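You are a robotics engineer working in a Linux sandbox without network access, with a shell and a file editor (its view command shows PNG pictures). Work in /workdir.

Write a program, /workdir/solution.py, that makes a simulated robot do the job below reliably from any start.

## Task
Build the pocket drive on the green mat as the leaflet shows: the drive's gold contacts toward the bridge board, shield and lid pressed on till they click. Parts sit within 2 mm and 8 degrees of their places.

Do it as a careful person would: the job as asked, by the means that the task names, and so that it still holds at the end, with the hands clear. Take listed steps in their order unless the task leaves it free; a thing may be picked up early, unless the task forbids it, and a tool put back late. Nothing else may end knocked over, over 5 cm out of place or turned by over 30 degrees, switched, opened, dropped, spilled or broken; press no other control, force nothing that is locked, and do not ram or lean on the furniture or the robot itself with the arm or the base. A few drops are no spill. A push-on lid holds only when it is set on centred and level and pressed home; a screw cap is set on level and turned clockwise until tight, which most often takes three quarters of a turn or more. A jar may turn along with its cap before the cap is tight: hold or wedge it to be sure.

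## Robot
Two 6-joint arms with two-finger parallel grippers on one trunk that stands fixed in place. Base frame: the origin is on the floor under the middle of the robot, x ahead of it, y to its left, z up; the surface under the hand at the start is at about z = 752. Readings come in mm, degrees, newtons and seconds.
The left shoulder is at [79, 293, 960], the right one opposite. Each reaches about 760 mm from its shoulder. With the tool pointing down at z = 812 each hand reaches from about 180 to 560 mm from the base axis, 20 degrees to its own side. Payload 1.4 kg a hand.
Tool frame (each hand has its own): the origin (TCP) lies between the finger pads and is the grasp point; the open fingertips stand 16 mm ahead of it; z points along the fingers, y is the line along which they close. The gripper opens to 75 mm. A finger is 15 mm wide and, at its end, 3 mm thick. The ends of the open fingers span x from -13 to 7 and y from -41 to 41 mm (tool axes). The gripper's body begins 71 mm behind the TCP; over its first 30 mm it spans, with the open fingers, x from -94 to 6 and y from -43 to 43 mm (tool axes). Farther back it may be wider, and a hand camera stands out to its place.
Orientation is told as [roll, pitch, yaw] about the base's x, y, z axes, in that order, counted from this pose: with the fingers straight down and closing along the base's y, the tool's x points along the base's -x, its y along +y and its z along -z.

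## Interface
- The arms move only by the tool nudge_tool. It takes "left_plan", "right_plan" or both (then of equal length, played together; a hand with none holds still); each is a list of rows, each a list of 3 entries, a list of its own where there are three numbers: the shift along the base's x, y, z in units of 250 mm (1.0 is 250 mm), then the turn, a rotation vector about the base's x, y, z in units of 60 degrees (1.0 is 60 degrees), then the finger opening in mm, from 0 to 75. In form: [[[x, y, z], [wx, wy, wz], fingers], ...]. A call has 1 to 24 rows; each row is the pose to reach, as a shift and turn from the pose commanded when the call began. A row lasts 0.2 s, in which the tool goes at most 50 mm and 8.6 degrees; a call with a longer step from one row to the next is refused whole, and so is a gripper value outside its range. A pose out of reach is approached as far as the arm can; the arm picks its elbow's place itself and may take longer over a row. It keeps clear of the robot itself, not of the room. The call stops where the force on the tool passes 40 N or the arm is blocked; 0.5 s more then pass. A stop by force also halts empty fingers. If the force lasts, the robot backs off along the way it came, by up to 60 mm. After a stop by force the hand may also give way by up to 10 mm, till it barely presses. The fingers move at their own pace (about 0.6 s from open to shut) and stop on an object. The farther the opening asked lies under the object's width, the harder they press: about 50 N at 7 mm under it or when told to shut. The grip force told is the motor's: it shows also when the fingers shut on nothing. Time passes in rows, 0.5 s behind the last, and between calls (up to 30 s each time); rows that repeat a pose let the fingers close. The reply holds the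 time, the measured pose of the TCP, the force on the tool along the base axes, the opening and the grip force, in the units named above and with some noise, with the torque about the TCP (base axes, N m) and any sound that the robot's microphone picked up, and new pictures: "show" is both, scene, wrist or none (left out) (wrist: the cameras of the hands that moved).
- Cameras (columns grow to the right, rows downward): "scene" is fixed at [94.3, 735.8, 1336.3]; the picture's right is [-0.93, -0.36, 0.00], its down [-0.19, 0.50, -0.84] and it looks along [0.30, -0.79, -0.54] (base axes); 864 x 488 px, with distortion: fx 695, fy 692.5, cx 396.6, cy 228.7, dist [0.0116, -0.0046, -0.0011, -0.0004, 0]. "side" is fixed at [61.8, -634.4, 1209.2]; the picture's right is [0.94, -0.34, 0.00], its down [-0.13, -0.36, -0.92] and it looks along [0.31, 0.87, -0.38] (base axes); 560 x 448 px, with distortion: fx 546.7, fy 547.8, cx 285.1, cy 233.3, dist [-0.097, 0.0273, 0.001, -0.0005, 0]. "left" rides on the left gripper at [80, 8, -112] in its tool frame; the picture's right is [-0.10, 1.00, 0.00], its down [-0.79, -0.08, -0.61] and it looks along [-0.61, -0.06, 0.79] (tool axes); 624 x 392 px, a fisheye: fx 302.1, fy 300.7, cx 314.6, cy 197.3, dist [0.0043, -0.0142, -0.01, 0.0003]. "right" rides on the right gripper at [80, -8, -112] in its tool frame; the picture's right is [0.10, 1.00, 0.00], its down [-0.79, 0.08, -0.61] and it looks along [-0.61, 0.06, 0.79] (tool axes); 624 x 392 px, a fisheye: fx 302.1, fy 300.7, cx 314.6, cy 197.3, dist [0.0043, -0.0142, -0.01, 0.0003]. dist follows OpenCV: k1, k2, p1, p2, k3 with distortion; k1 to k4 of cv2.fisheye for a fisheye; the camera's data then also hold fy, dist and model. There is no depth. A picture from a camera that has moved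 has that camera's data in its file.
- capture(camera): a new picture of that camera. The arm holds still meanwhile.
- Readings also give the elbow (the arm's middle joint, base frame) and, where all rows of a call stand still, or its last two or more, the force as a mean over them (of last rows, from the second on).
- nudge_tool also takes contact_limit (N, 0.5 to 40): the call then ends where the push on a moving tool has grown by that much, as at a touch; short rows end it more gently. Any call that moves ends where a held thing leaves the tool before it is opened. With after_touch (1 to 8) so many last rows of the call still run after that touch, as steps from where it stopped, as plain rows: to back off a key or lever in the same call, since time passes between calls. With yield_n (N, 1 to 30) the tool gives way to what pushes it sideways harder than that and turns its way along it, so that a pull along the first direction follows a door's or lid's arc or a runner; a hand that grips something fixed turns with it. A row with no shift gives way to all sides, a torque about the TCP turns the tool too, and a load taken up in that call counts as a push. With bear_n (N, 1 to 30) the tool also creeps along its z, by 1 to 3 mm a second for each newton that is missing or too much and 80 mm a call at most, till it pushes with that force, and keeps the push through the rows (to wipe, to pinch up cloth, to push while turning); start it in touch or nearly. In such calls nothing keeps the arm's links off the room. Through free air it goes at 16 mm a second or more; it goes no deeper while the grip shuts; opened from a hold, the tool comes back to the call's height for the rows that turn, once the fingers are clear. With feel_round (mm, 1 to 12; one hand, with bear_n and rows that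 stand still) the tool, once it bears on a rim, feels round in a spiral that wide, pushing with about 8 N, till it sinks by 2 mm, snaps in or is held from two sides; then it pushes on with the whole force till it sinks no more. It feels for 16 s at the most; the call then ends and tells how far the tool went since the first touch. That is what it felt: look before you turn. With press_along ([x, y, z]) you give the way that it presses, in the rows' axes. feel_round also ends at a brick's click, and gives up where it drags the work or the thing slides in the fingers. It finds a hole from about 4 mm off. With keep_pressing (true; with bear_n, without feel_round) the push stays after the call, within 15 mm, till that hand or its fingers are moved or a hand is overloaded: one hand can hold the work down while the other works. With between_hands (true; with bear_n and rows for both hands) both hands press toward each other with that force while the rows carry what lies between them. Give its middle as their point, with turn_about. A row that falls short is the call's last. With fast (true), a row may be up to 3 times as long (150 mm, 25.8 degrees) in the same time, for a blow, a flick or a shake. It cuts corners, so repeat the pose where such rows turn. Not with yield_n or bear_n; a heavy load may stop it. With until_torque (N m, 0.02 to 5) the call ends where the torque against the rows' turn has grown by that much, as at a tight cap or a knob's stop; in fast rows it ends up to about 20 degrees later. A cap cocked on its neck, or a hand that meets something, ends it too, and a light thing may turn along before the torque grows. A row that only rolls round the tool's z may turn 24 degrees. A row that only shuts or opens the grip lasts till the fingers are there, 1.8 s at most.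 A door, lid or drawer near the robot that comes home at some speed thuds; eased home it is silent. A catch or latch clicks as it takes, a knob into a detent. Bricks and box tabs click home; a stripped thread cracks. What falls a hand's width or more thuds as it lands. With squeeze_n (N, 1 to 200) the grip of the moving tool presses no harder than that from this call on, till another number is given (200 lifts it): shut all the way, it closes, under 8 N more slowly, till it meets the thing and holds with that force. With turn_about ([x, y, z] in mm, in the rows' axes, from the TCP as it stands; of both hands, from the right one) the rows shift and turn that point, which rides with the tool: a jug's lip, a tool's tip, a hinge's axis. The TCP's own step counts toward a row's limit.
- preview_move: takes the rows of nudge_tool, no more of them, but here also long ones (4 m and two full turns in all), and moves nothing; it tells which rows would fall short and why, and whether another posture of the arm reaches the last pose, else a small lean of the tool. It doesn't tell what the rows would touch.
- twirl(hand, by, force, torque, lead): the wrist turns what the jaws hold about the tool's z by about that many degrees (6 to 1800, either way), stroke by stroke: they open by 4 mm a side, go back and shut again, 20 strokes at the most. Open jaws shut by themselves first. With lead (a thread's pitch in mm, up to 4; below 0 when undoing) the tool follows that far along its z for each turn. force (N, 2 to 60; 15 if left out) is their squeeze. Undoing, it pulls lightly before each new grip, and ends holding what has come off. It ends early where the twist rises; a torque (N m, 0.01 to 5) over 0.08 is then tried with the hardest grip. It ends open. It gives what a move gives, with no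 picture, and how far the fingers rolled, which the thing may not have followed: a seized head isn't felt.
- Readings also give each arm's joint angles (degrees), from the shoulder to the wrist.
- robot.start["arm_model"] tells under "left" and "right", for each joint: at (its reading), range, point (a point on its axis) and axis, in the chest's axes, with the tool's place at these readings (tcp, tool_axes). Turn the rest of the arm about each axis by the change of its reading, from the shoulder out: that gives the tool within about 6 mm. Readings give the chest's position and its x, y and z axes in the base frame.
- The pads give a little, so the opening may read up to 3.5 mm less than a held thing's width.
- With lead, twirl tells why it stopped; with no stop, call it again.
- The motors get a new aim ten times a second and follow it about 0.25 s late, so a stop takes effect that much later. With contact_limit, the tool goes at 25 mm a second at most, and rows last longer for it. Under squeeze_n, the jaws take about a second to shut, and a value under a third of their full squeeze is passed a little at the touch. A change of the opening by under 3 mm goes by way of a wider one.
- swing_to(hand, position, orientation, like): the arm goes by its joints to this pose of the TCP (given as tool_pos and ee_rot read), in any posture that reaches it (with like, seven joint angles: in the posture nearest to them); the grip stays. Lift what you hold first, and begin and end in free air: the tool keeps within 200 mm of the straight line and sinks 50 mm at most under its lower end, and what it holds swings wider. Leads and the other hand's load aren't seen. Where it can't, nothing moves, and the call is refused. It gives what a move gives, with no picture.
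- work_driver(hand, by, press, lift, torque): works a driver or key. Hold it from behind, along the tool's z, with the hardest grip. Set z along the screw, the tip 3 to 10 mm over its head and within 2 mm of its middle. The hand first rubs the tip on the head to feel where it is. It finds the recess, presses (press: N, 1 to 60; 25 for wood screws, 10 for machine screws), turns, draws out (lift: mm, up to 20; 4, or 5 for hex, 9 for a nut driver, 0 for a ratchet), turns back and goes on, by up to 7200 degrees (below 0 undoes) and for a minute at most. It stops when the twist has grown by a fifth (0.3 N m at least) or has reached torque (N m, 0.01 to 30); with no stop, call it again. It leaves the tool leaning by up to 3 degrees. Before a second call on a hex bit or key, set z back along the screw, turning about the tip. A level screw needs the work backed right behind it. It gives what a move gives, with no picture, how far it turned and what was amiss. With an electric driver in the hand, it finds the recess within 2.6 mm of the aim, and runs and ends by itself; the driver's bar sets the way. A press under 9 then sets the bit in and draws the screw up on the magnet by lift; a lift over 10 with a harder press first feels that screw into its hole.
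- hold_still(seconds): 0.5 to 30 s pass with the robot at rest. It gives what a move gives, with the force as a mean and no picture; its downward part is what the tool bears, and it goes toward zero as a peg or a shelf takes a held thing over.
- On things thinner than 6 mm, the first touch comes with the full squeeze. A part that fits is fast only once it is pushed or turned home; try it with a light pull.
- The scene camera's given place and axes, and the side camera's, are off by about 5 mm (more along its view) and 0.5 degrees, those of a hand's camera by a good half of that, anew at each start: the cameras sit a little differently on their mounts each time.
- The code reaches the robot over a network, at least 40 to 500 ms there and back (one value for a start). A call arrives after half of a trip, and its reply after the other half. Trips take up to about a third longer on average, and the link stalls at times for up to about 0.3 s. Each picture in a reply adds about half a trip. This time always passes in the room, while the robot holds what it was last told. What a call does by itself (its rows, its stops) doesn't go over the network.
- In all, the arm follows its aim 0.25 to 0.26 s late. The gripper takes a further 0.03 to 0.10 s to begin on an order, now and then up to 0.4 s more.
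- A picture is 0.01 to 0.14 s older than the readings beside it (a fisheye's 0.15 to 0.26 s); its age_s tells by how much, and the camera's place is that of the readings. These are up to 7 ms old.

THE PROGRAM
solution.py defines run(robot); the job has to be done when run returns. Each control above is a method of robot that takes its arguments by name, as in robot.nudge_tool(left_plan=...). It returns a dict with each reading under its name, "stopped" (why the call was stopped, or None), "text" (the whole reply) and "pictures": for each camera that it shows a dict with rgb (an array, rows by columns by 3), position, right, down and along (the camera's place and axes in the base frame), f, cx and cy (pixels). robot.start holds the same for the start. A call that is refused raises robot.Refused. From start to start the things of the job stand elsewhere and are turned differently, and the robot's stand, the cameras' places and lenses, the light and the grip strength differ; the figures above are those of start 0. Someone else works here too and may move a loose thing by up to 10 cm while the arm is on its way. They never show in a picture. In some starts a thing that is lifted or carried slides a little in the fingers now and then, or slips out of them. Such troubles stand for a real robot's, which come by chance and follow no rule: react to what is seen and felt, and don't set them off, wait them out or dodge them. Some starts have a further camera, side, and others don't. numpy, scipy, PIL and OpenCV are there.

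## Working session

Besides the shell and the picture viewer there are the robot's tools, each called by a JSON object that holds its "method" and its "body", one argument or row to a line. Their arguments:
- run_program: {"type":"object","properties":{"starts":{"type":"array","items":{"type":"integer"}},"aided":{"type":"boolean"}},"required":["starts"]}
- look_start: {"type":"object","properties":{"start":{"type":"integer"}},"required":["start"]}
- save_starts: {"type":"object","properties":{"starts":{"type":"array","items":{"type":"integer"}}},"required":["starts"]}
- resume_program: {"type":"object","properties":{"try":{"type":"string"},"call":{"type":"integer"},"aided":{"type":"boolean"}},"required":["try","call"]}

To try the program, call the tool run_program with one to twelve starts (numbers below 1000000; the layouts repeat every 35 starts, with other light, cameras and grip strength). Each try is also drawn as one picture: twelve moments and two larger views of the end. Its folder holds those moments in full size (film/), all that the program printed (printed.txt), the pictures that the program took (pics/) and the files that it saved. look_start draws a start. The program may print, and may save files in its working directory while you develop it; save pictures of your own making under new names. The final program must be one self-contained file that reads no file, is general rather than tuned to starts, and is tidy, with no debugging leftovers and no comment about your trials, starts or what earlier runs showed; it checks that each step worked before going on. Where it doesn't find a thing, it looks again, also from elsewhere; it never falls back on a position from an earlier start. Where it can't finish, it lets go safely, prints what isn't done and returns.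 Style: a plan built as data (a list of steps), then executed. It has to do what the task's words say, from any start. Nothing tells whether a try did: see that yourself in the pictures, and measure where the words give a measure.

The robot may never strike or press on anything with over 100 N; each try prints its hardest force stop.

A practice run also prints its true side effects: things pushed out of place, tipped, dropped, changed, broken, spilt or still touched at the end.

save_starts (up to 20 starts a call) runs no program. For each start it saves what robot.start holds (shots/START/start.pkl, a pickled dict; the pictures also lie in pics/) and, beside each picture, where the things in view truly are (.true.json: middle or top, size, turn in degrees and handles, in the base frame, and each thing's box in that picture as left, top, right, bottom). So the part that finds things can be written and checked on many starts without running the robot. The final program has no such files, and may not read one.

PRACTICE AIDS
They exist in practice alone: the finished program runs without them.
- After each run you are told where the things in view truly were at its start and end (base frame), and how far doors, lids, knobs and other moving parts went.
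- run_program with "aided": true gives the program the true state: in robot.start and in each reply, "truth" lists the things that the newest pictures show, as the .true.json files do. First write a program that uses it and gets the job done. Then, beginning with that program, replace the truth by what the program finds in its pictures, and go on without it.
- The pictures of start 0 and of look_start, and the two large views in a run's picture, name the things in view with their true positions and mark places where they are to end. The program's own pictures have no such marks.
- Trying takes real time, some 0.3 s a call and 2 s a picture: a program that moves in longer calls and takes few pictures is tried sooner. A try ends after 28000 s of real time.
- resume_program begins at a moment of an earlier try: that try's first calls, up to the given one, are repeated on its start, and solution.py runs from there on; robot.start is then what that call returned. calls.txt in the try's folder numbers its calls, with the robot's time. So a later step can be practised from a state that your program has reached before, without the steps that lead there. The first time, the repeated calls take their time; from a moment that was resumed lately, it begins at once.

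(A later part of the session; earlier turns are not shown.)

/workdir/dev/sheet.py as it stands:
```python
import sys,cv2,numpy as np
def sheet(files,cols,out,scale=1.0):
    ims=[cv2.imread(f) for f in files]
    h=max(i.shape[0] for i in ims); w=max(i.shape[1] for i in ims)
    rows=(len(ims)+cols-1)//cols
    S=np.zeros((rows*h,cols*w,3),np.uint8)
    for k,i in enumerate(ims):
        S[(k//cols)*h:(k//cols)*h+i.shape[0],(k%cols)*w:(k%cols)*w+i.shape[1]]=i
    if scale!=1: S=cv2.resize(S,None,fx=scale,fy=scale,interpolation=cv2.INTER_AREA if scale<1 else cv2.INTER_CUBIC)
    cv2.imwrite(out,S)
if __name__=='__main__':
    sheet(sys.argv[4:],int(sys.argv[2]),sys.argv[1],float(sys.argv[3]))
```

View /workdir/view/s1.png

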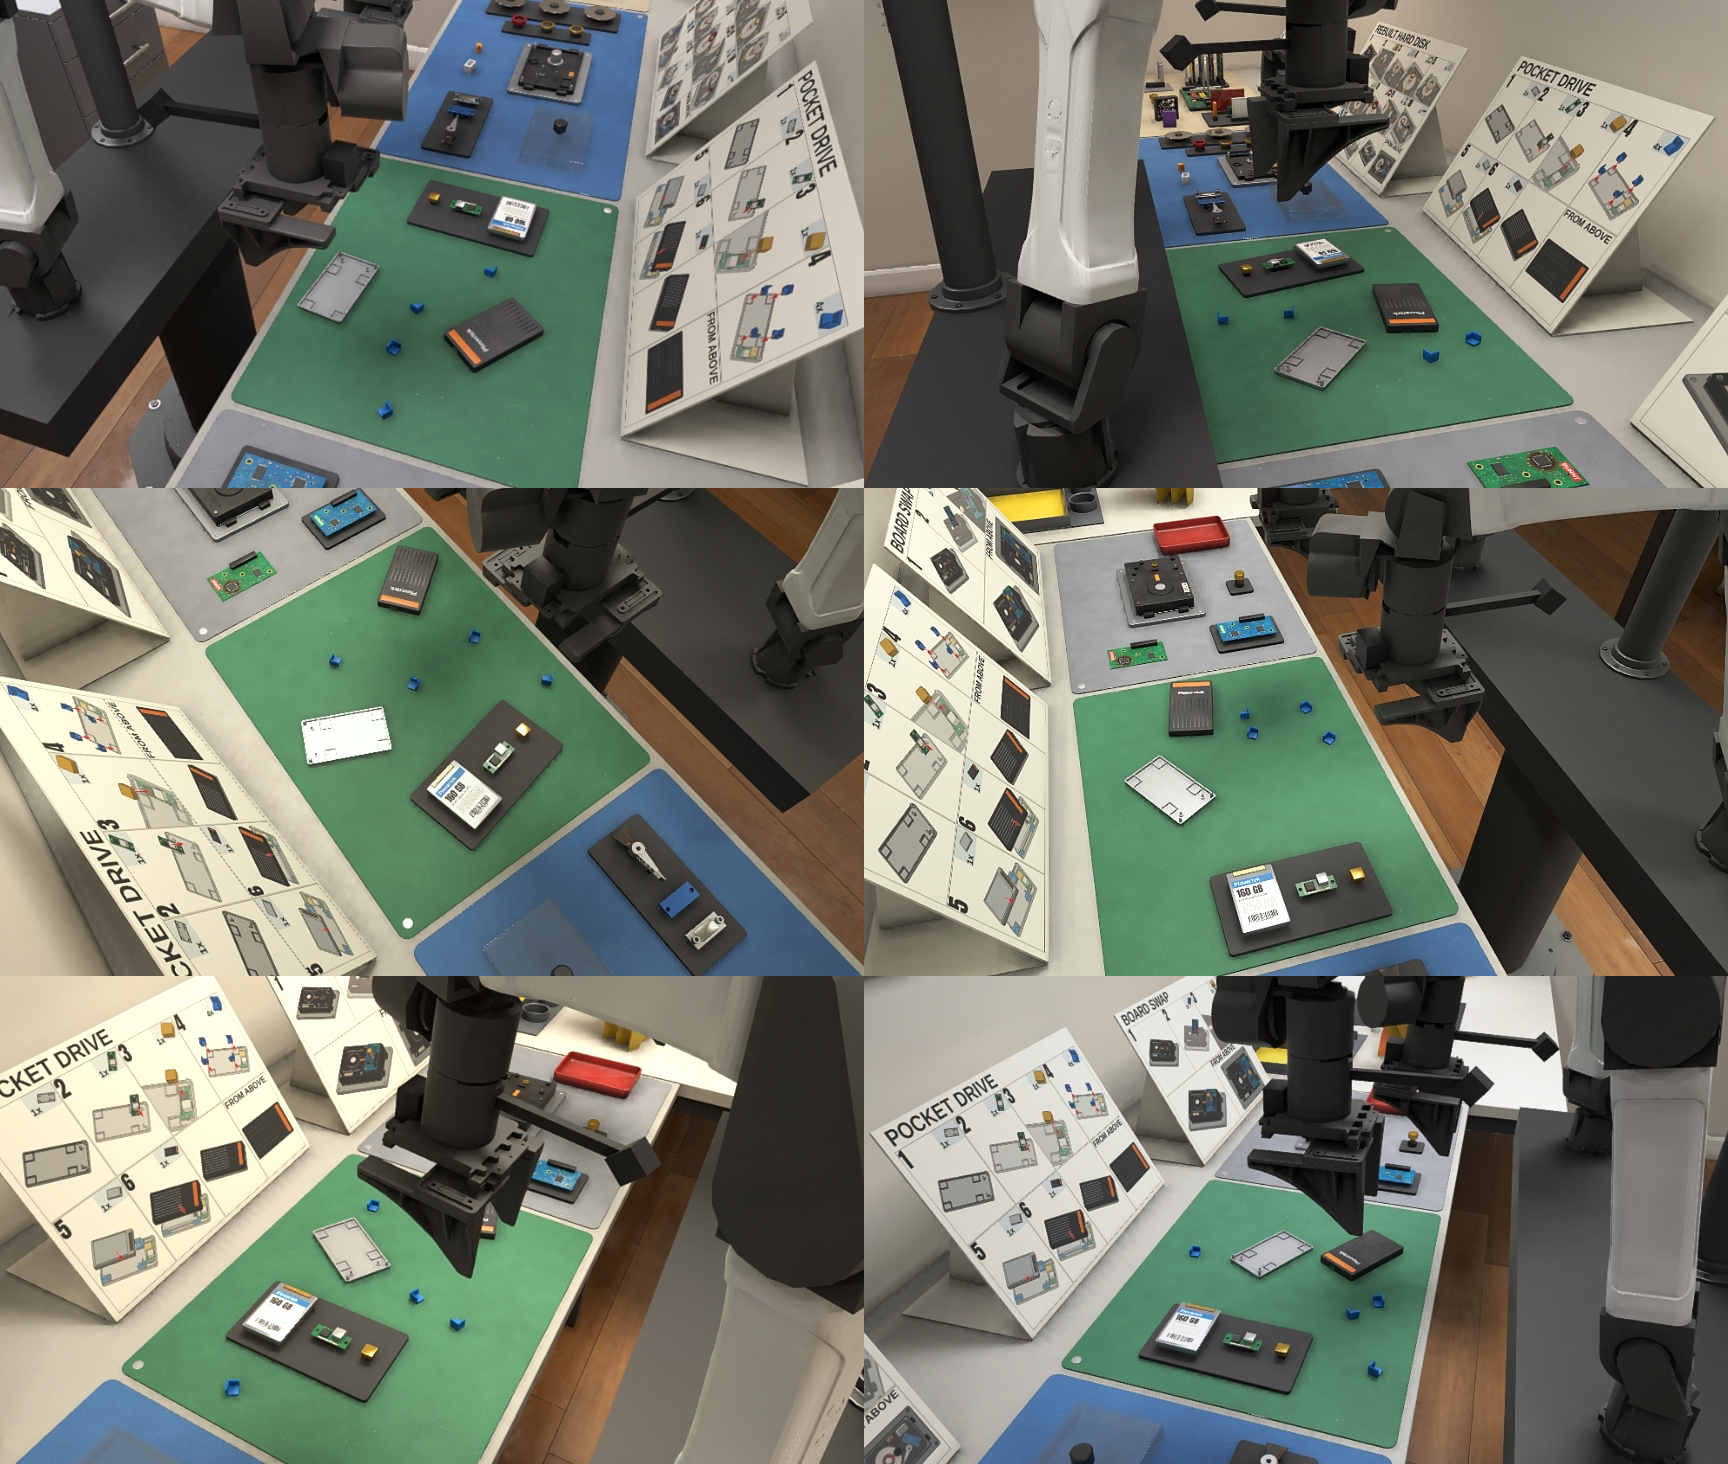

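View /workdir/view/leaf.png

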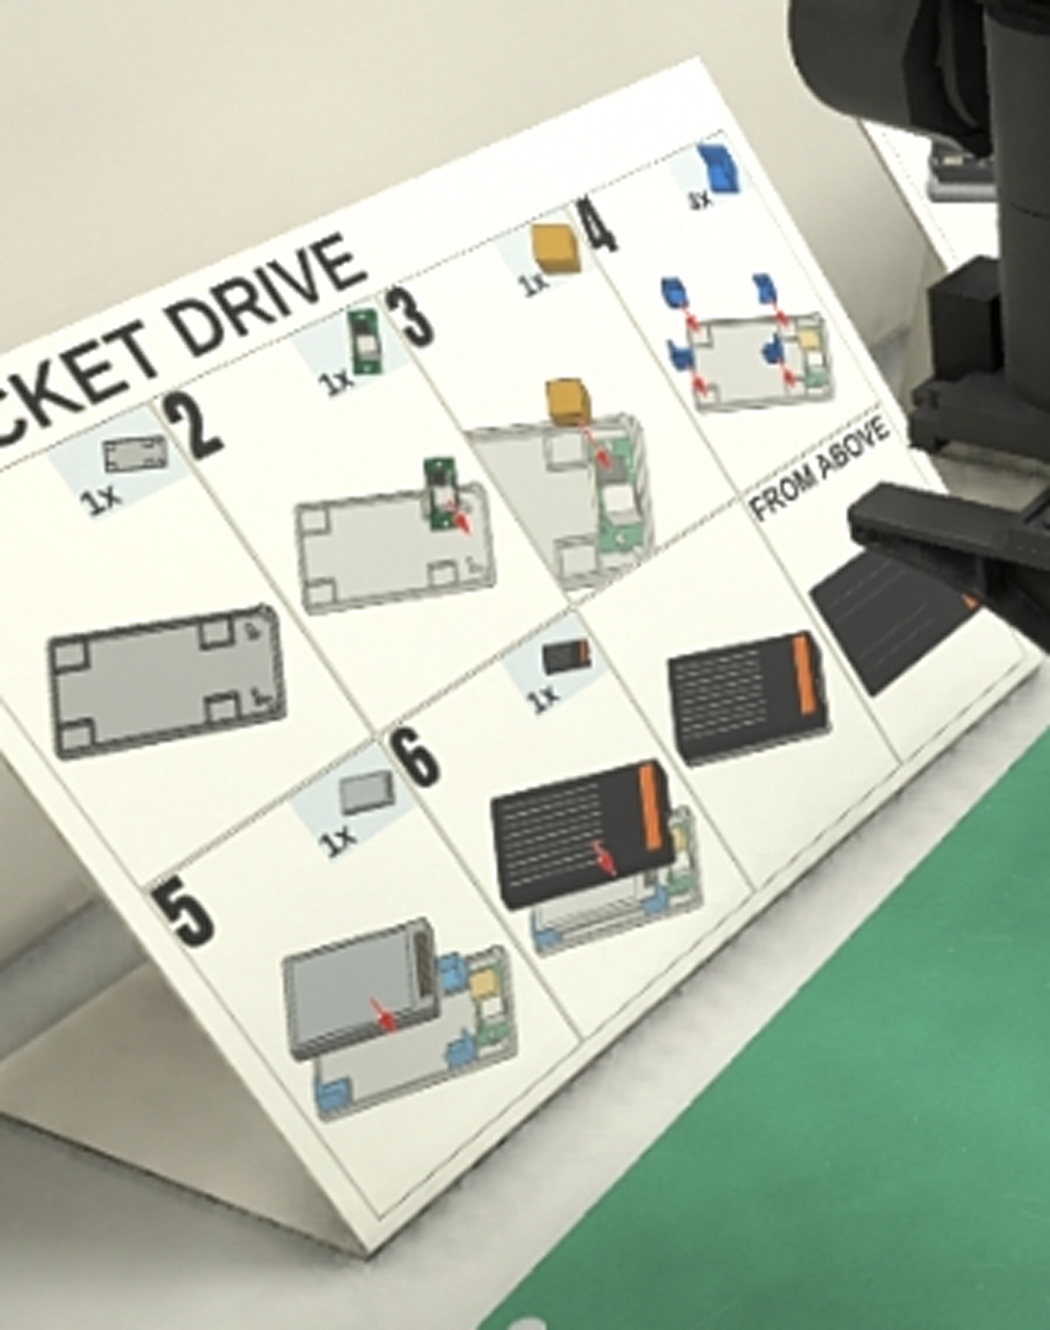

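{"method": "look_start", "body": {
  "start": 3
}}

```text
clock: 0.0
left_tool_pos: [293.7, 157.9, 1022.4]
left_ee_rot: [-0.5, 0.0, -0.2]
left_force: [-0.9, 0.0, 0.4]
left_torque: [0.01, -0.03, -0.01]
left_gripper_width: 75.0
left_grip_force: 0.0
left_joint angles: [26.9, 9.3, 0.0, 84.9, 85.7, 89.6, 26.7]
left_elbow: [115.3, 271.7, 1220.0]
right_tool_pos: [262.9, -78.2, 987.7]
right_ee_rot: [0.0, -0.3, 0.3]
right_force: [-0.6, -0.2, 0.1]
right_torque: [0.02, -0.02, -0.02]
right_gripper_width: 75.1
right_grip_force: 0.2
right_joint angles: [42.1, 13.0, 0.0, 88.3, 78.6, 90.2, 41.8]
right_elbow: [118.0, -245.4, 1218.6]
chest position: [-0.0, -0.1, 960.0]
chest axes: [[1.0, 0.0, 0.0], [0.0, 1.0, 0.0], [0.0, 0.0, 1.0]]
pictures: runs/003_start3/pics/000_scene.png, runs/003_start3/pics/000_right.png, runs/003_start3/pics/000_left.png, runs/003_start3/pics/000_side.png
```

```bash
cd /workdir; python3 dev/sheet.py view/s1.png 2 1 runs/003_start3/pics/000_{scene,right,left,side}.png
```

```text
(no output)
```

View /workdir/view/s1.png

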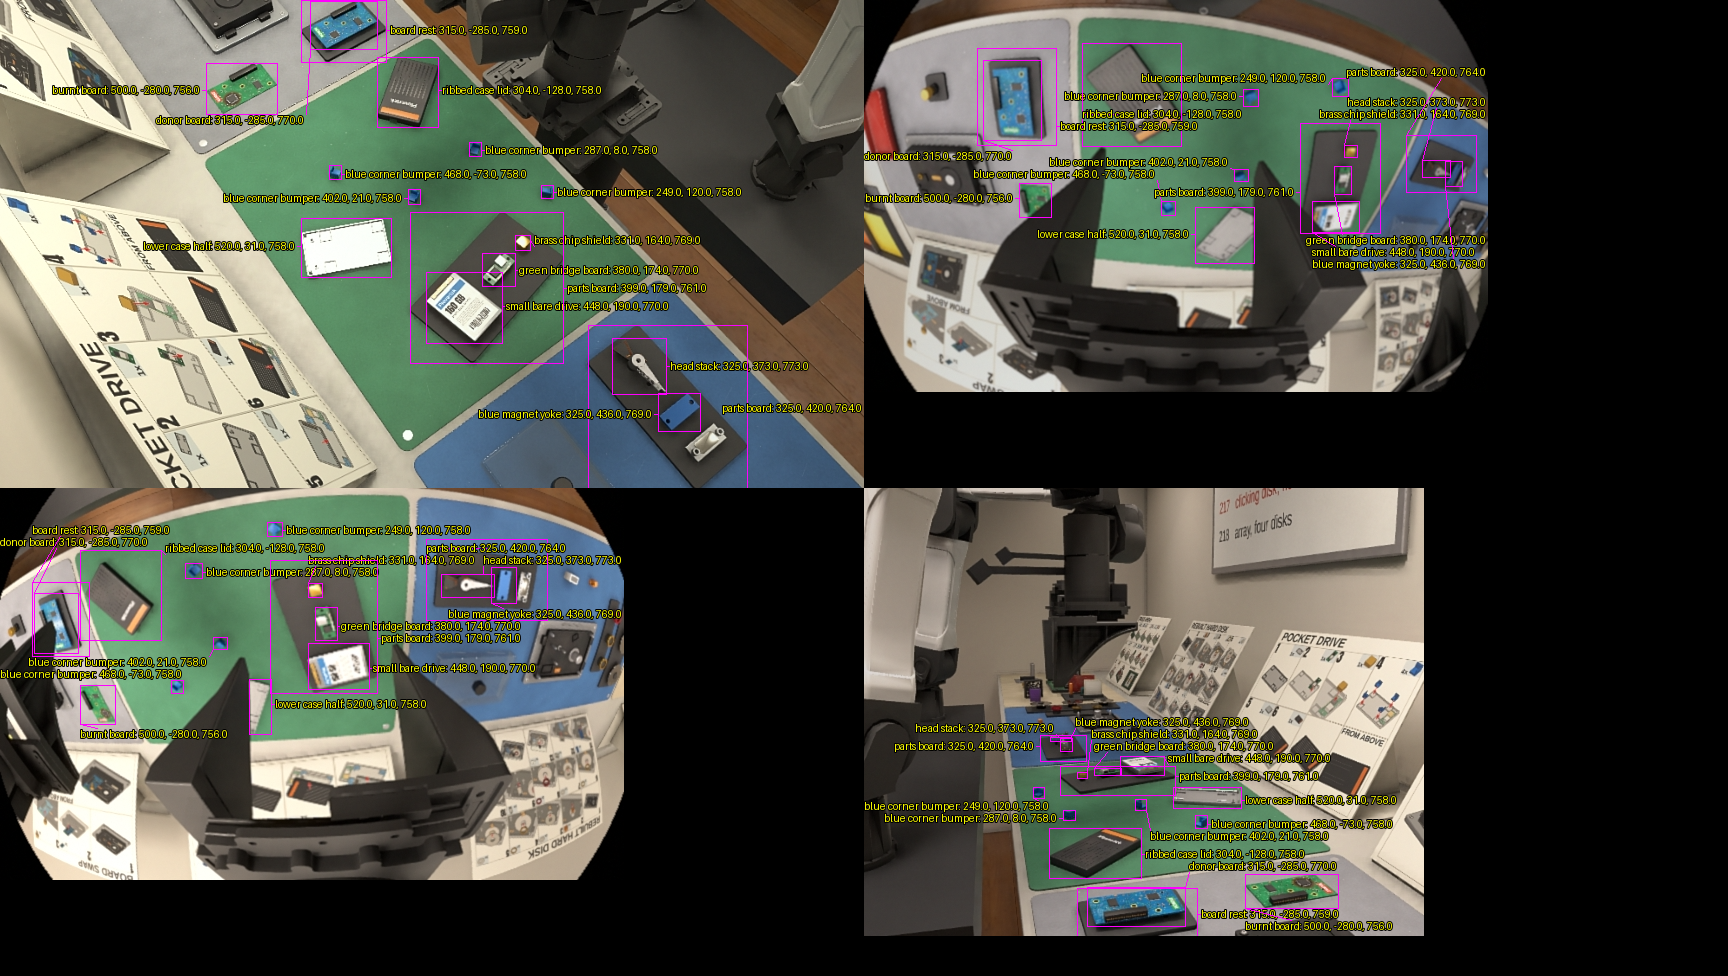

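```bash
cd /workdir; cat > dev/base.py <<'E'
import math, time, pickle
import numpy as np, cv2
from scipy.spatial.transform import Rotation as Rot
R0=np.diag([-1.,1.,-1.])
def rpy(r): return Rot.from_euler('xyz',r,degrees=True).as_matrix()@R0
def torpy(R): return Rot.from_matrix(R@R0.T).as_euler('xyz',degrees=True)
LOG=[]
class Arm:
    def __init__(s,robot,h):
        s.r=robot; s.h=h; st=robot.start
        s.p=np.array(st[h+'_tool_pos']); s.R=rpy(st[h+'_ee_rot']); s.g=75.; s.last=st
    def note(s,tag,rep):
        s.last=rep
        h=s.h
        LOG.append(dict(tag=tag,hand=h,cmd_p=s.p.copy(),cmd_R=s.R.copy(),rep={k:v for k,v in rep.items()}))
        print(tag,'t',rep['clock'],'cmd',s.p.round(1),torpy(s.R).round(1),'got',rep[h+'_tool_pos'],rep[h+'_ee_rot'],'F',rep[h+'_force'],'w',rep[h+'_gripper_width'],rep[h+'_grip_force'],'q',rep[h+'_joint angles'],rep['stopped'])
    def go(s,p=None,e=None,g=None,tag='go',step=40,hold=0,show=None,R=None,**kw):
        p=s.p if p is None else np.array(p,float); R=(s.R if e is None else rpy(e)) if R is None else R
        if g is not None: s.g=g
        d=p-s.p; w=Rot.from_matrix(R@s.R.T).as_rotvec(degrees=True)
        n=max(1,int(np.ceil(max(np.linalg.norm(d)/step,np.linalg.norm(w)/8))))
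        m=int(np.ceil(n/(24-hold)))
        for j in range(m):
            k=int(np.ceil(n/m))
            rows=[[list(d/m*i/k/250),list(w/m*i/k/60),s.g] for i in range(1,k+1)]
            if j==m-1: rows+=[rows[-1]]*hold
            a={s.h+'_plan':rows}
            if show and j==m-1: a['show']=show
            rep=s.r.nudge_tool(**a,**kw)
        s.p=p; s.R=R
        s.note(tag,rep)
        return rep
    def snap(s,tag='snap',cam=None):
        rep=s.r.capture(camera=cam or s.h)
        LOG.append(dict(tag=tag,hand=s.h,cmd_p=s.p.copy(),cmd_R=s.R.copy(),rep=dict(rep)))
        return rep
def dump(): pickle.dump(LOG,open('log.pkl','wb'))
def truth(st,name): return [t for t in st['truth'] if t['name']==name]
E
cat > dev/e1.py <<'E'
def run(robot):
    import os
    print(os.getcwd(), os.listdir('.'), os.path.exists('/workdir/dev/base.py'))
    print([a for a in dir(robot) if not a.startswith('_')])
    print(robot.start['truth'][:2])
    L=Arm(robot,'left'); R=Arm(robot,'right')
    L.go([300,330,965])
    r=R.go([381,-3,900],tag='a',show='wrist'); print(r['text'])
    for z in (840,800,785):
        R.go([400,-3,z],tag='case%d'%z); R.snap()
    R.go([400,-3,790],[0,20,0]); R.snap()
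    R.go([400,-3,790],[0,0,45]); R.snap()
    R.go([390,20,790],[0,0,90]); R.snap()
    R.go([310,-11,790],[0,0,0]); R.snap()
    R.go([490,-73,790],[0,0,0]); R.snap()
    R.go([350,-200,950],[0,0,0])
    for p in ([235,248,800],[290,246,800],[360,245,800],[400,130,790]):
        L.go([p[0],p[1],850]); L.go(p); L.snap()
    for p,e in (([520,60,930],[0,-30,0]),([520,180,930],[0,-30,0]),([520,120,860],[0,-30,0])):
        L.go(p,e); L.snap()
    dump()
E
cat dev/base.py dev/e1.py > solution.py
```

```text
(no output)
```

{"method": "run_program", "body": {
  "starts": [0],
  "aided": true
}}

```text
start 0: the program ran to its end; ended at 33 s after 37 calls; force stops 0; side effects: none; picture: runs/004_start0/film.png
truly, at the start (base frame, mm): lower case half middle [381.0, -3.0, 758.0], turned -84.0 degrees; blue corner bumper middle [455.0, 75.0, 758.0], turned 170.0 degrees; blue corner bumper middle [414.0, 108.0, 758.0], turned 45.0 degrees; blue corner bumper middle [375.0, 150.0, 758.0], turned -99.0 degrees; blue corner bumper middle [292.0, -11.0, 758.0], turned -88.0 degrees; green bridge board middle [270.0, 246.0, 770.0], turned -91.0 degrees; small bare drive middle [340.0, 245.0, 770.0], turned -91.0 degrees; brass chip shield middle [220.0, 248.0, 769.0], turned -91.0 degrees; ribbed case lid middle [472.0, -73.0, 758.0], turned -83.0 degrees; parts board middle [290.0, 247.0, 761.0], turned -91.0 degrees; donor board middle [265.0, -235.0, 770.0], turned -90.0 degrees; board rest middle [265.0, -235.0, 759.0], turned -90.0 degrees; burnt board middle [450.0, -230.0, 756.0], turned -90.0 degrees; head stack middle [275.0, 423.0, 773.0], turned -90.0 degrees; brass thumb screw middle [240.0, -380.0, 773.0], turned -90.0 degrees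; screw rest middle [240.0, -380.0, 759.0], turned -90.0 degrees
truly, at the end (base frame, mm): lower case half middle [381.0, -3.0, 758.0], turned -83.0 degrees; blue corner bumper middle [455.0, 75.0, 758.0], turned 170.0 degrees; blue corner bumper middle [414.0, 108.0, 758.0], turned 45.0 degrees; blue corner bumper middle [375.0, 150.0, 758.0], turned -99.0 degrees; blue corner bumper middle [292.0, -11.0, 758.0], turned -88.0 degrees; green bridge board middle [270.0, 246.0, 770.0], turned -91.0 degrees; small bare drive middle [340.0, 245.0, 770.0], turned -91.0 degrees; brass chip shield middle [220.0, 248.0, 769.0], turned -91.0 degrees; ribbed case lid middle [472.0, -73.0, 758.0], turned -83.0 degrees; leaflet middle [694.0, 101.0, 883.0], turned -93.0 degrees; donor board middle [265.0, -235.0, 770.0], turned -90.0 degrees; board rest middle [265.0, -235.0, 759.0], turned -90.0 degrees; burnt board middle [450.0, -230.0, 756.0], turned -90.0 degrees; brass thumb screw middle [240.0, -380.0, 773.0], turned -90.0 degrees; parts board middle [290.0, 247.0, 761.0], turned -91.0 degrees; screw rest middle [240.0, -380.0, 759.0], turned -90.0 degrees
19.5, 788.6] [-0.1, -5.7, 89.6] F [0.4, 0.0, 0.2] w 75.1 0.0 q [46.4, 54.5, 0.0, 68.0, 53.2, 86.2, -43.0] None
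go t 14.7 cmd [310. -11. 790.] [0. 0. 0.] got [308.0, -12.0, 787.0] [0.1, -5.6, 0.4] F [2.4, 1.4, -0.7] w 75.1 0.0 q [46.2, 37.8, 0.0, 99.1, 39.1, 93.9, 45.6] None
go t 16.4 cmd [490. -73. 790.] [0. 0. 0.] got [491.9, -74.4, 791.9] [0.1, -6.4, -0.2] F [-2.8, -0.8, 0.9] w 75.1 0.0 q [26.2, 62.4, 0.0, 52.0, 59.8, 92.8, 26.2] None
go t 18.6 cmd [ 350. -200.  950.] [0. 0. 0.] got [351.5, -199.1, 947.1] [0.0, -6.4, -0.1] F [1.2, -0.2, 1.0] w 75.1 0.1 q [17.6, 11.8, 0.0, 98.3, 63.9, 91.9, 17.6] None
go t 20.0 cmd [235. 248. 850.] [-0.3  0.  -0.3] got [235.3, 248.9, 850.7] [-0.3, -0.1, -0.6] F [0.2, -0.1, 1.4] w 75.1 0.1 q [13.0, -2.1, 0.0, 137.7, 44.3, 89.7, 12.4] None
go t 21.1 cmd [235. 248. 800.] [-0.3  0.  -0.3] got [234.8, 249.1, 801.0] [-0.4, -0.1, -0.5] F [-0.9, -0.4, 1.1] w 75.1 0.1 q [13.0, 6.2, 0.0, 143.5, 30.2, 89.7, 12.4] None
go t 22.2 cmd [290. 246. 850.] [-0.3  0.  -0.3] got [288.6, 245.7, 849.0] [-0.3, -0.1, 0.0] F [-1.7, 1.0, 0.8] w 75.1 0.0 q [11.1, 9.1, 0.0, 126.0, 44.7, 89.7, 11.1] None
go t 23.2 cmd [290. 246. 800.] [-0.3  0.  -0.3] got [290.7, 246.7, 802.5] [-0.3, -0.1, 0.0] F [0.3, -0.2, 0.9] w 75.1 0.0 q [10.8, 16.2, 0.0, 130.1, 33.5, 89.7, 10.8] None
go t 24.7 cmd [360. 245. 850.] [-0.3  0.  -0.3] got [360.8, 243.4, 851.0] [-0.3, -0.2, 0.0] F [-3.3, 0.0, 0.5] w 75.1 0.1 q [9.2, 22.8, 0.0, 107.3, 49.6, 89.7, 9.2] None
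go t 25.7 cmd [360. 245. 800.] [-0.3  0.  -0.3] got [359.6, 245.1, 801.1] [-0.3, -0.1, 0.0] F [0.1, -1.1, 0.0] w 75.1 0.1 q [9.0, 28.3, 0.0, 112.2, 39.4, 89.7, 8.9] None
go t 27.3 cmd [400. 130. 850.] [-0.3  0.  -0.3] got [400.3, 127.7, 852.2] [-0.5, -0.1, -0.6] F [-3.0, 1.1, 0.4] w 75.1 0.0 q [24.0, 37.3, 0.0, 84.3, 58.1, 89.5, 23.4] None
go t 28.3 cmd [400. 130. 790.] [-0.3  0.  -0.3] got [400.1, 130.1, 793.6] [-0.5, 0.0, -0.3] F [0.1, -0.2, 2.0] w 75.1 0.0 q [23.7, 42.4, 0.0, 90.1, 47.3, 89.5, 23.4] None
go t 30.1 cmd [520.  60. 930.] [  0. -30.   0.] got [519.0, 60.5, 931.6] [-0.2, -29.8, -0.1] F [-3.2, 1.7, -0.4] w 75.1 0.0 q [30.0, 41.0, 0.0, 61.7, 50.8, 104.2, 26.5] None
go t 31.5 cmd [520. 180. 930.] [  0. -30.   0.] got [518.1, 179.0, 929.5] [0.1, -29.5, 0.4] F [4.5, -1.0, 0.6] w 75.1 0.1 q [16.3, 28.6, 0.0, 82.3, 40.7, 98.3, 14.7] None
go t 32.9 cmd [520. 120. 860.] [  0. -30.   0.] got [518.2, 118.2, 860.0] [0.0, -29.5, -0.2] F [-1.2, 1.4, 0.1] w 75.1 0.0 q [23.7, 37.0, 0.0, 85.0, 30.6, 101.3, 20.7] None
```

```bash
cd /workdir; ls -R runs/004_start0 | head -90; cut -c1-260 runs/004_start0/printed.txt | head -50; head -5 runs/004_start0/calls.txt | cut -c1-300
```

```text
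runs/004_start0:
calls.txt
film
film.png
log.pkl
pics
printed.txt
solution.py

runs/004_start0/film:
00_0s.png
01_5s.png
02_5s.png
03_12s.png
04_17s.png
05_17s.png
06_22s.png
07_22s.png
08_27s.png
09_33s.png
10_33s.png
11_33s.png

runs/004_start0/pics:
000_left.json
000_left.png
000_right.json
000_right.png
000_scene.json
000_scene.png
000_side.json
000_side.png
002_right.json
002_right.png
004_right.json
004_right.png
006_right.json
006_right.png
009_right.json
009_right.png
011_right.json
011_right.png
013_right.json
013_right.png
016_right.json
016_right.png
018_right.json
018_right.png
020_right.json
020_right.png
025_left.json
025_left.png
029_left.json
029_left.png
032_left.json
032_left.png
036_left.json
036_left.png
038_left.json
038_left.png
040_left.json
040_left.png
043_left.json
043_left.png
/workdir/runs/004_start0 ['.link', 'solution.py', 'printed.txt', 'pics'] True
['Refused', 'start']
[{'name': 'lower case half', 'centre': [381.0, -3.0, 758.0], 'size': [110.0, 64.0, 12.0], 'yaw': -84.0, 'tilt': 0, 'foot_top_z': [752.0, 764.0]}, {'name': 'blue corner bumper', 'centre': [455.0, 75.0, 758.0], 'size': [13.0, 13.0, 12.0], 'yaw': 170.0, 'tilt': 0
go t 1.5 cmd [300. 330. 965.] [-0.3  0.  -0.3] got [298.6, 330.9, 967.0] [0.0, 0.0, 0.0] F [1.2, -0.7, 1.0] w 75.1 0.2 q [-6.2, 2.8, 0.0, 104.7, 72.5, 90.0, -6.2] None
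a t 2.9 cmd [381.  -3. 900.] [0.2 0.3 0.3] got [381.9, -3.2, 900.0] [0.3, 0.3, 0.5] F [-4.0, -2.5, -1.4] w 75.1 0.0 q [38.9, 49.1, 0.0, 53.0, 77.9, 89.6, 38.4] None
clock: 2.9
left_tool_pos: [298.5, 331.2, 966.9]
left_ee_rot: [0.0, 0.0, 0.1]
left_force: [2.3, -0.4, 0.6]
left_torque: [0.01, 0.01, 0.04]
left_gripper_width: 75.1
left_grip_force: 0.1
left_joint angles: [-6.3, 2.8, 0.0, 104.7, 72.5, 90.0, -6.2]
left_elbow: [91.2, 301.9, 1223.5]
right_tool_pos: [381.9, -3.2, 900.0]
right_ee_rot: [0.3, 0.3, 0.5]
right_force: [-4.0, -2.5, -1.4]
right_torque: [0.0, -0.02, 0.04]
right_gripper_width: 75.1
right_grip_force: 0.0
right_joint angles: [38.9, 49.1, 0.0, 53.0, 77.9, 89.6, 38.4]
right_elbow: [231.1, -160.3, 1133.7]
right joints allow a turn about the tool's z of: [80.0, -160.0]
chest position: [0.0, -0.0, 960.0]
chest axes: [[1.0, 0.0, 0.0], [0.0, 1.0, 0.0], [0.0, 0.0, 1.0]]
case840 t 4.0 cmd [400.  -3. 840.] [0.2 0.3 0.3] got [398.2, -2.6, 842.0] [0.3, 0.3, 0.0] F [0.1, 0.2, 0.4] w 75.1 0.1 q [37.7, 54.3, 0.0, 56.7, 69.1, 89.6, 37.8] None
case800 t 5.0 cmd [400.  -3. 800.] [0.2 0.3 0.3] got [399.8, -1.6, 802.6] [0.2, 0.3, 0.0] F [-2.7, -1.3, 0.3] w 75.1 0.0 q [37.7, 57.2, 0.0, 60.3, 62.6, 89.6, 37.7] None
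case785 t 6.0 cmd [400.  -3. 785.] [0.2 0.3 0.3] got [401.2, -1.5, 787.4] [0.3, 0.3, 0.0] F [1.2, 0.7, -0.3] w 75.1 0.0 q [37.6, 58.6, 0.0, 61.3, 60.2, 89.6, 37.6] None
go t 7.3 cmd [400.  -3. 790.] [ 0. 20.  0.] got [395.7, -5.8, 785.4] [-1.1, 15.0, -0.6] F [2.4, 2.0, -1.7] w 75.1 0.1 q [35.2, 79.3, 0.0, 25.0, 88.6, 82.3, 34.7] None
go t 9.5 cmd [400.  -3. 790.] [ 0.  0. 45.] got [397.0, -5.0, 785.1] [0.5, -5.3, 44.6] F [-1.7, -0.8, -0.9] w 75.1 0.1 q [41.2, 53.8, 0.0, 70.3, 50.7, 89.2, -3.3] None
go t 11.5 cmd [390.  20. 790.] [ 0.  0. 90.] got [391.1, 19.5, 788.6] [-0.1, -5.7, 89.6] F [0.4, 0.0, 0.2] w 75.1 0.0 q [46.4, 54.5, 0.0, 68.0, 53.2, 86.2, -43.0] None
go t 14.7 cmd [310. -11. 790.] [0. 0. 0.] got [308.0, -12.0, 787.0] [0.1, -5.6, 0.4] F [2.4, 1.4, -0.7] w 75.1 0.0 q [46.2, 37.8, 0.0, 99.1, 39.1, 93.9, 45.6] None
go t 16.4 cmd [490. -73. 790.] [0. 0. 0.] got [491.9, -74.4, 791.9] [0.1, -6.4, -0.2] F [-2.8, -0.8, 0.9] w 75.1 0.0 q [26.2, 62.4, 0.0, 52.0, 59.8, 92.8, 26.2] None
go t 18.6 cmd [ 350. -200.  950.] [0. 0. 0.] got [351.5, -199.1, 947.1] [0.0, -6.4, -0.1] F [1.2, -0.2, 1.0] w 75.1 0.1 q [17.6, 11.8, 0.0, 98.3, 63.9, 91.9, 17.6] None
go t 20.0 cmd [235. 248. 850.] [-0.3  0.  -0.3] got [235.3, 248.9, 850.7] [-0.3, -0.1, -0.6] F [0.2, -0.1, 1.4] w 75.1 0.1 q [13.0, -2.1, 0.0, 137.7, 44.3, 89.7, 12.4] None
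go t 21.1 cmd [235. 248. 800.] [-0.3  0.  -0.3] got [234.8, 249.1, 801.0] [-0.4, -0.1, -0.5] F [-0.9, -0.4, 1.1] w 75.1 0.1 q [13.0, 6.2, 0.0, 143.5, 30.2, 89.7, 12.4] None
go t 22.2 cmd [290. 246. 850.] [-0.3  0.  -0.3] got [288.6, 245.7, 849.0] [-0.3, -0.1, 0.0] F [-1.7, 1.0, 0.8] w 75.1 0.0 q [11.1, 9.1, 0.0, 126.0, 44.7, 89.7, 11.1] None
go t 23.2 cmd [290. 246. 800.] [-0.3  0.  -0.3] got [290.7, 246.7, 802.5] [-0.3, -0.1, 0.0] F [0.3, -0.2, 0.9] w 75.1 0.0 q [10.8, 16.2, 0.0, 130.1, 33.5, 89.7, 10.8] None
go t 24.7 cmd [360. 245. 850.] [-0.3  0.  -0.3] got [360.8, 243.4, 851.0] [-0.3, -0.2, 0.0] F [-3.3, 0.0, 0.5] w 75.1 0.1 q [9.2, 22.8, 0.0, 107.3, 49.6, 89.7, 9.2] None
go t 25.7 cmd [360. 245. 800.] [-0.3  0.  -0.3] got [359.6, 245.1, 801.1] [-0.3, -0.1, 0.0] F [0.1, -1.1, 0.0] w 75.1 0.1 q [9.0, 28.3, 0.0, 112.2, 39.4, 89.7, 8.9] None
go t 27.3 cmd [400. 130. 850.] [-0.3  0.  -0.3] got [400.3, 127.7, 852.2] [-0.5, -0.1, -0.6] F [-3.0, 1.1, 0.4] w 75.1 0.0 q [24.0, 37.3, 0.0, 84.3, 58.1, 89.5, 23.4] None
go t 28.3 cmd [400. 130. 790.] [-0.3  0.  -0.3] got [400.1, 130.1, 793.6] [-0.5, 0.0, -0.3] F [0.1, -0.2, 2.0] w 75.1 0.0 q [23.7, 42.4, 0.0, 90.1, 47.3, 89.5, 23.4] None
go t 30.1 cmd [520.  60. 930.] [  0. -30.   0.] got [519.0, 60.5, 931.6] [-0.2, -29.8, -0.1] F [-3.2, 1.7, -0.4] w 75.1 0.0 q [30.0, 41.0, 0.0, 61.7, 50.8, 104.2, 26.5] None
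go t 31.5 cmd [520. 180. 930.] [  0. -30.   0.] got [518.1, 179.0, 929.5] [0.1, -29.5, 0.4] F [4.5, -1.0, 0.6] w 75.1 0.1 q [16.3, 28.6, 0.0, 82.3, 40.7, 98.3, 14.7] None
go t 32.9 cmd [520. 120. 860.] [  0. -30.   0.] got [518.2, 118.2, 860.0] [0.0, -29.5, -0.2] F [-1.2, 1.4, 0.1] w 75.1 0.0 q [23.7, 37.0, 0.0, 85.0, 30.6, 101.3, 20.7] None
1 1.5 s nudge_tool
2 2.9 s nudge_tool
3 4.0 s nudge_tool
4 4.1 s capture
5 5.0 s nudge_tool
```

```bash
cd /workdir; python3 dev/sheet.py view/s1.png 2 1.4 runs/004_start0/pics/{009_right,016_right,018_right,020_right,025_left,032_left}.png;  python3 dev/sheet.py view/s2.png 1 2.2 runs/004_start0/pics/{038_left,040_left}.png
```

```text
(no output)
```

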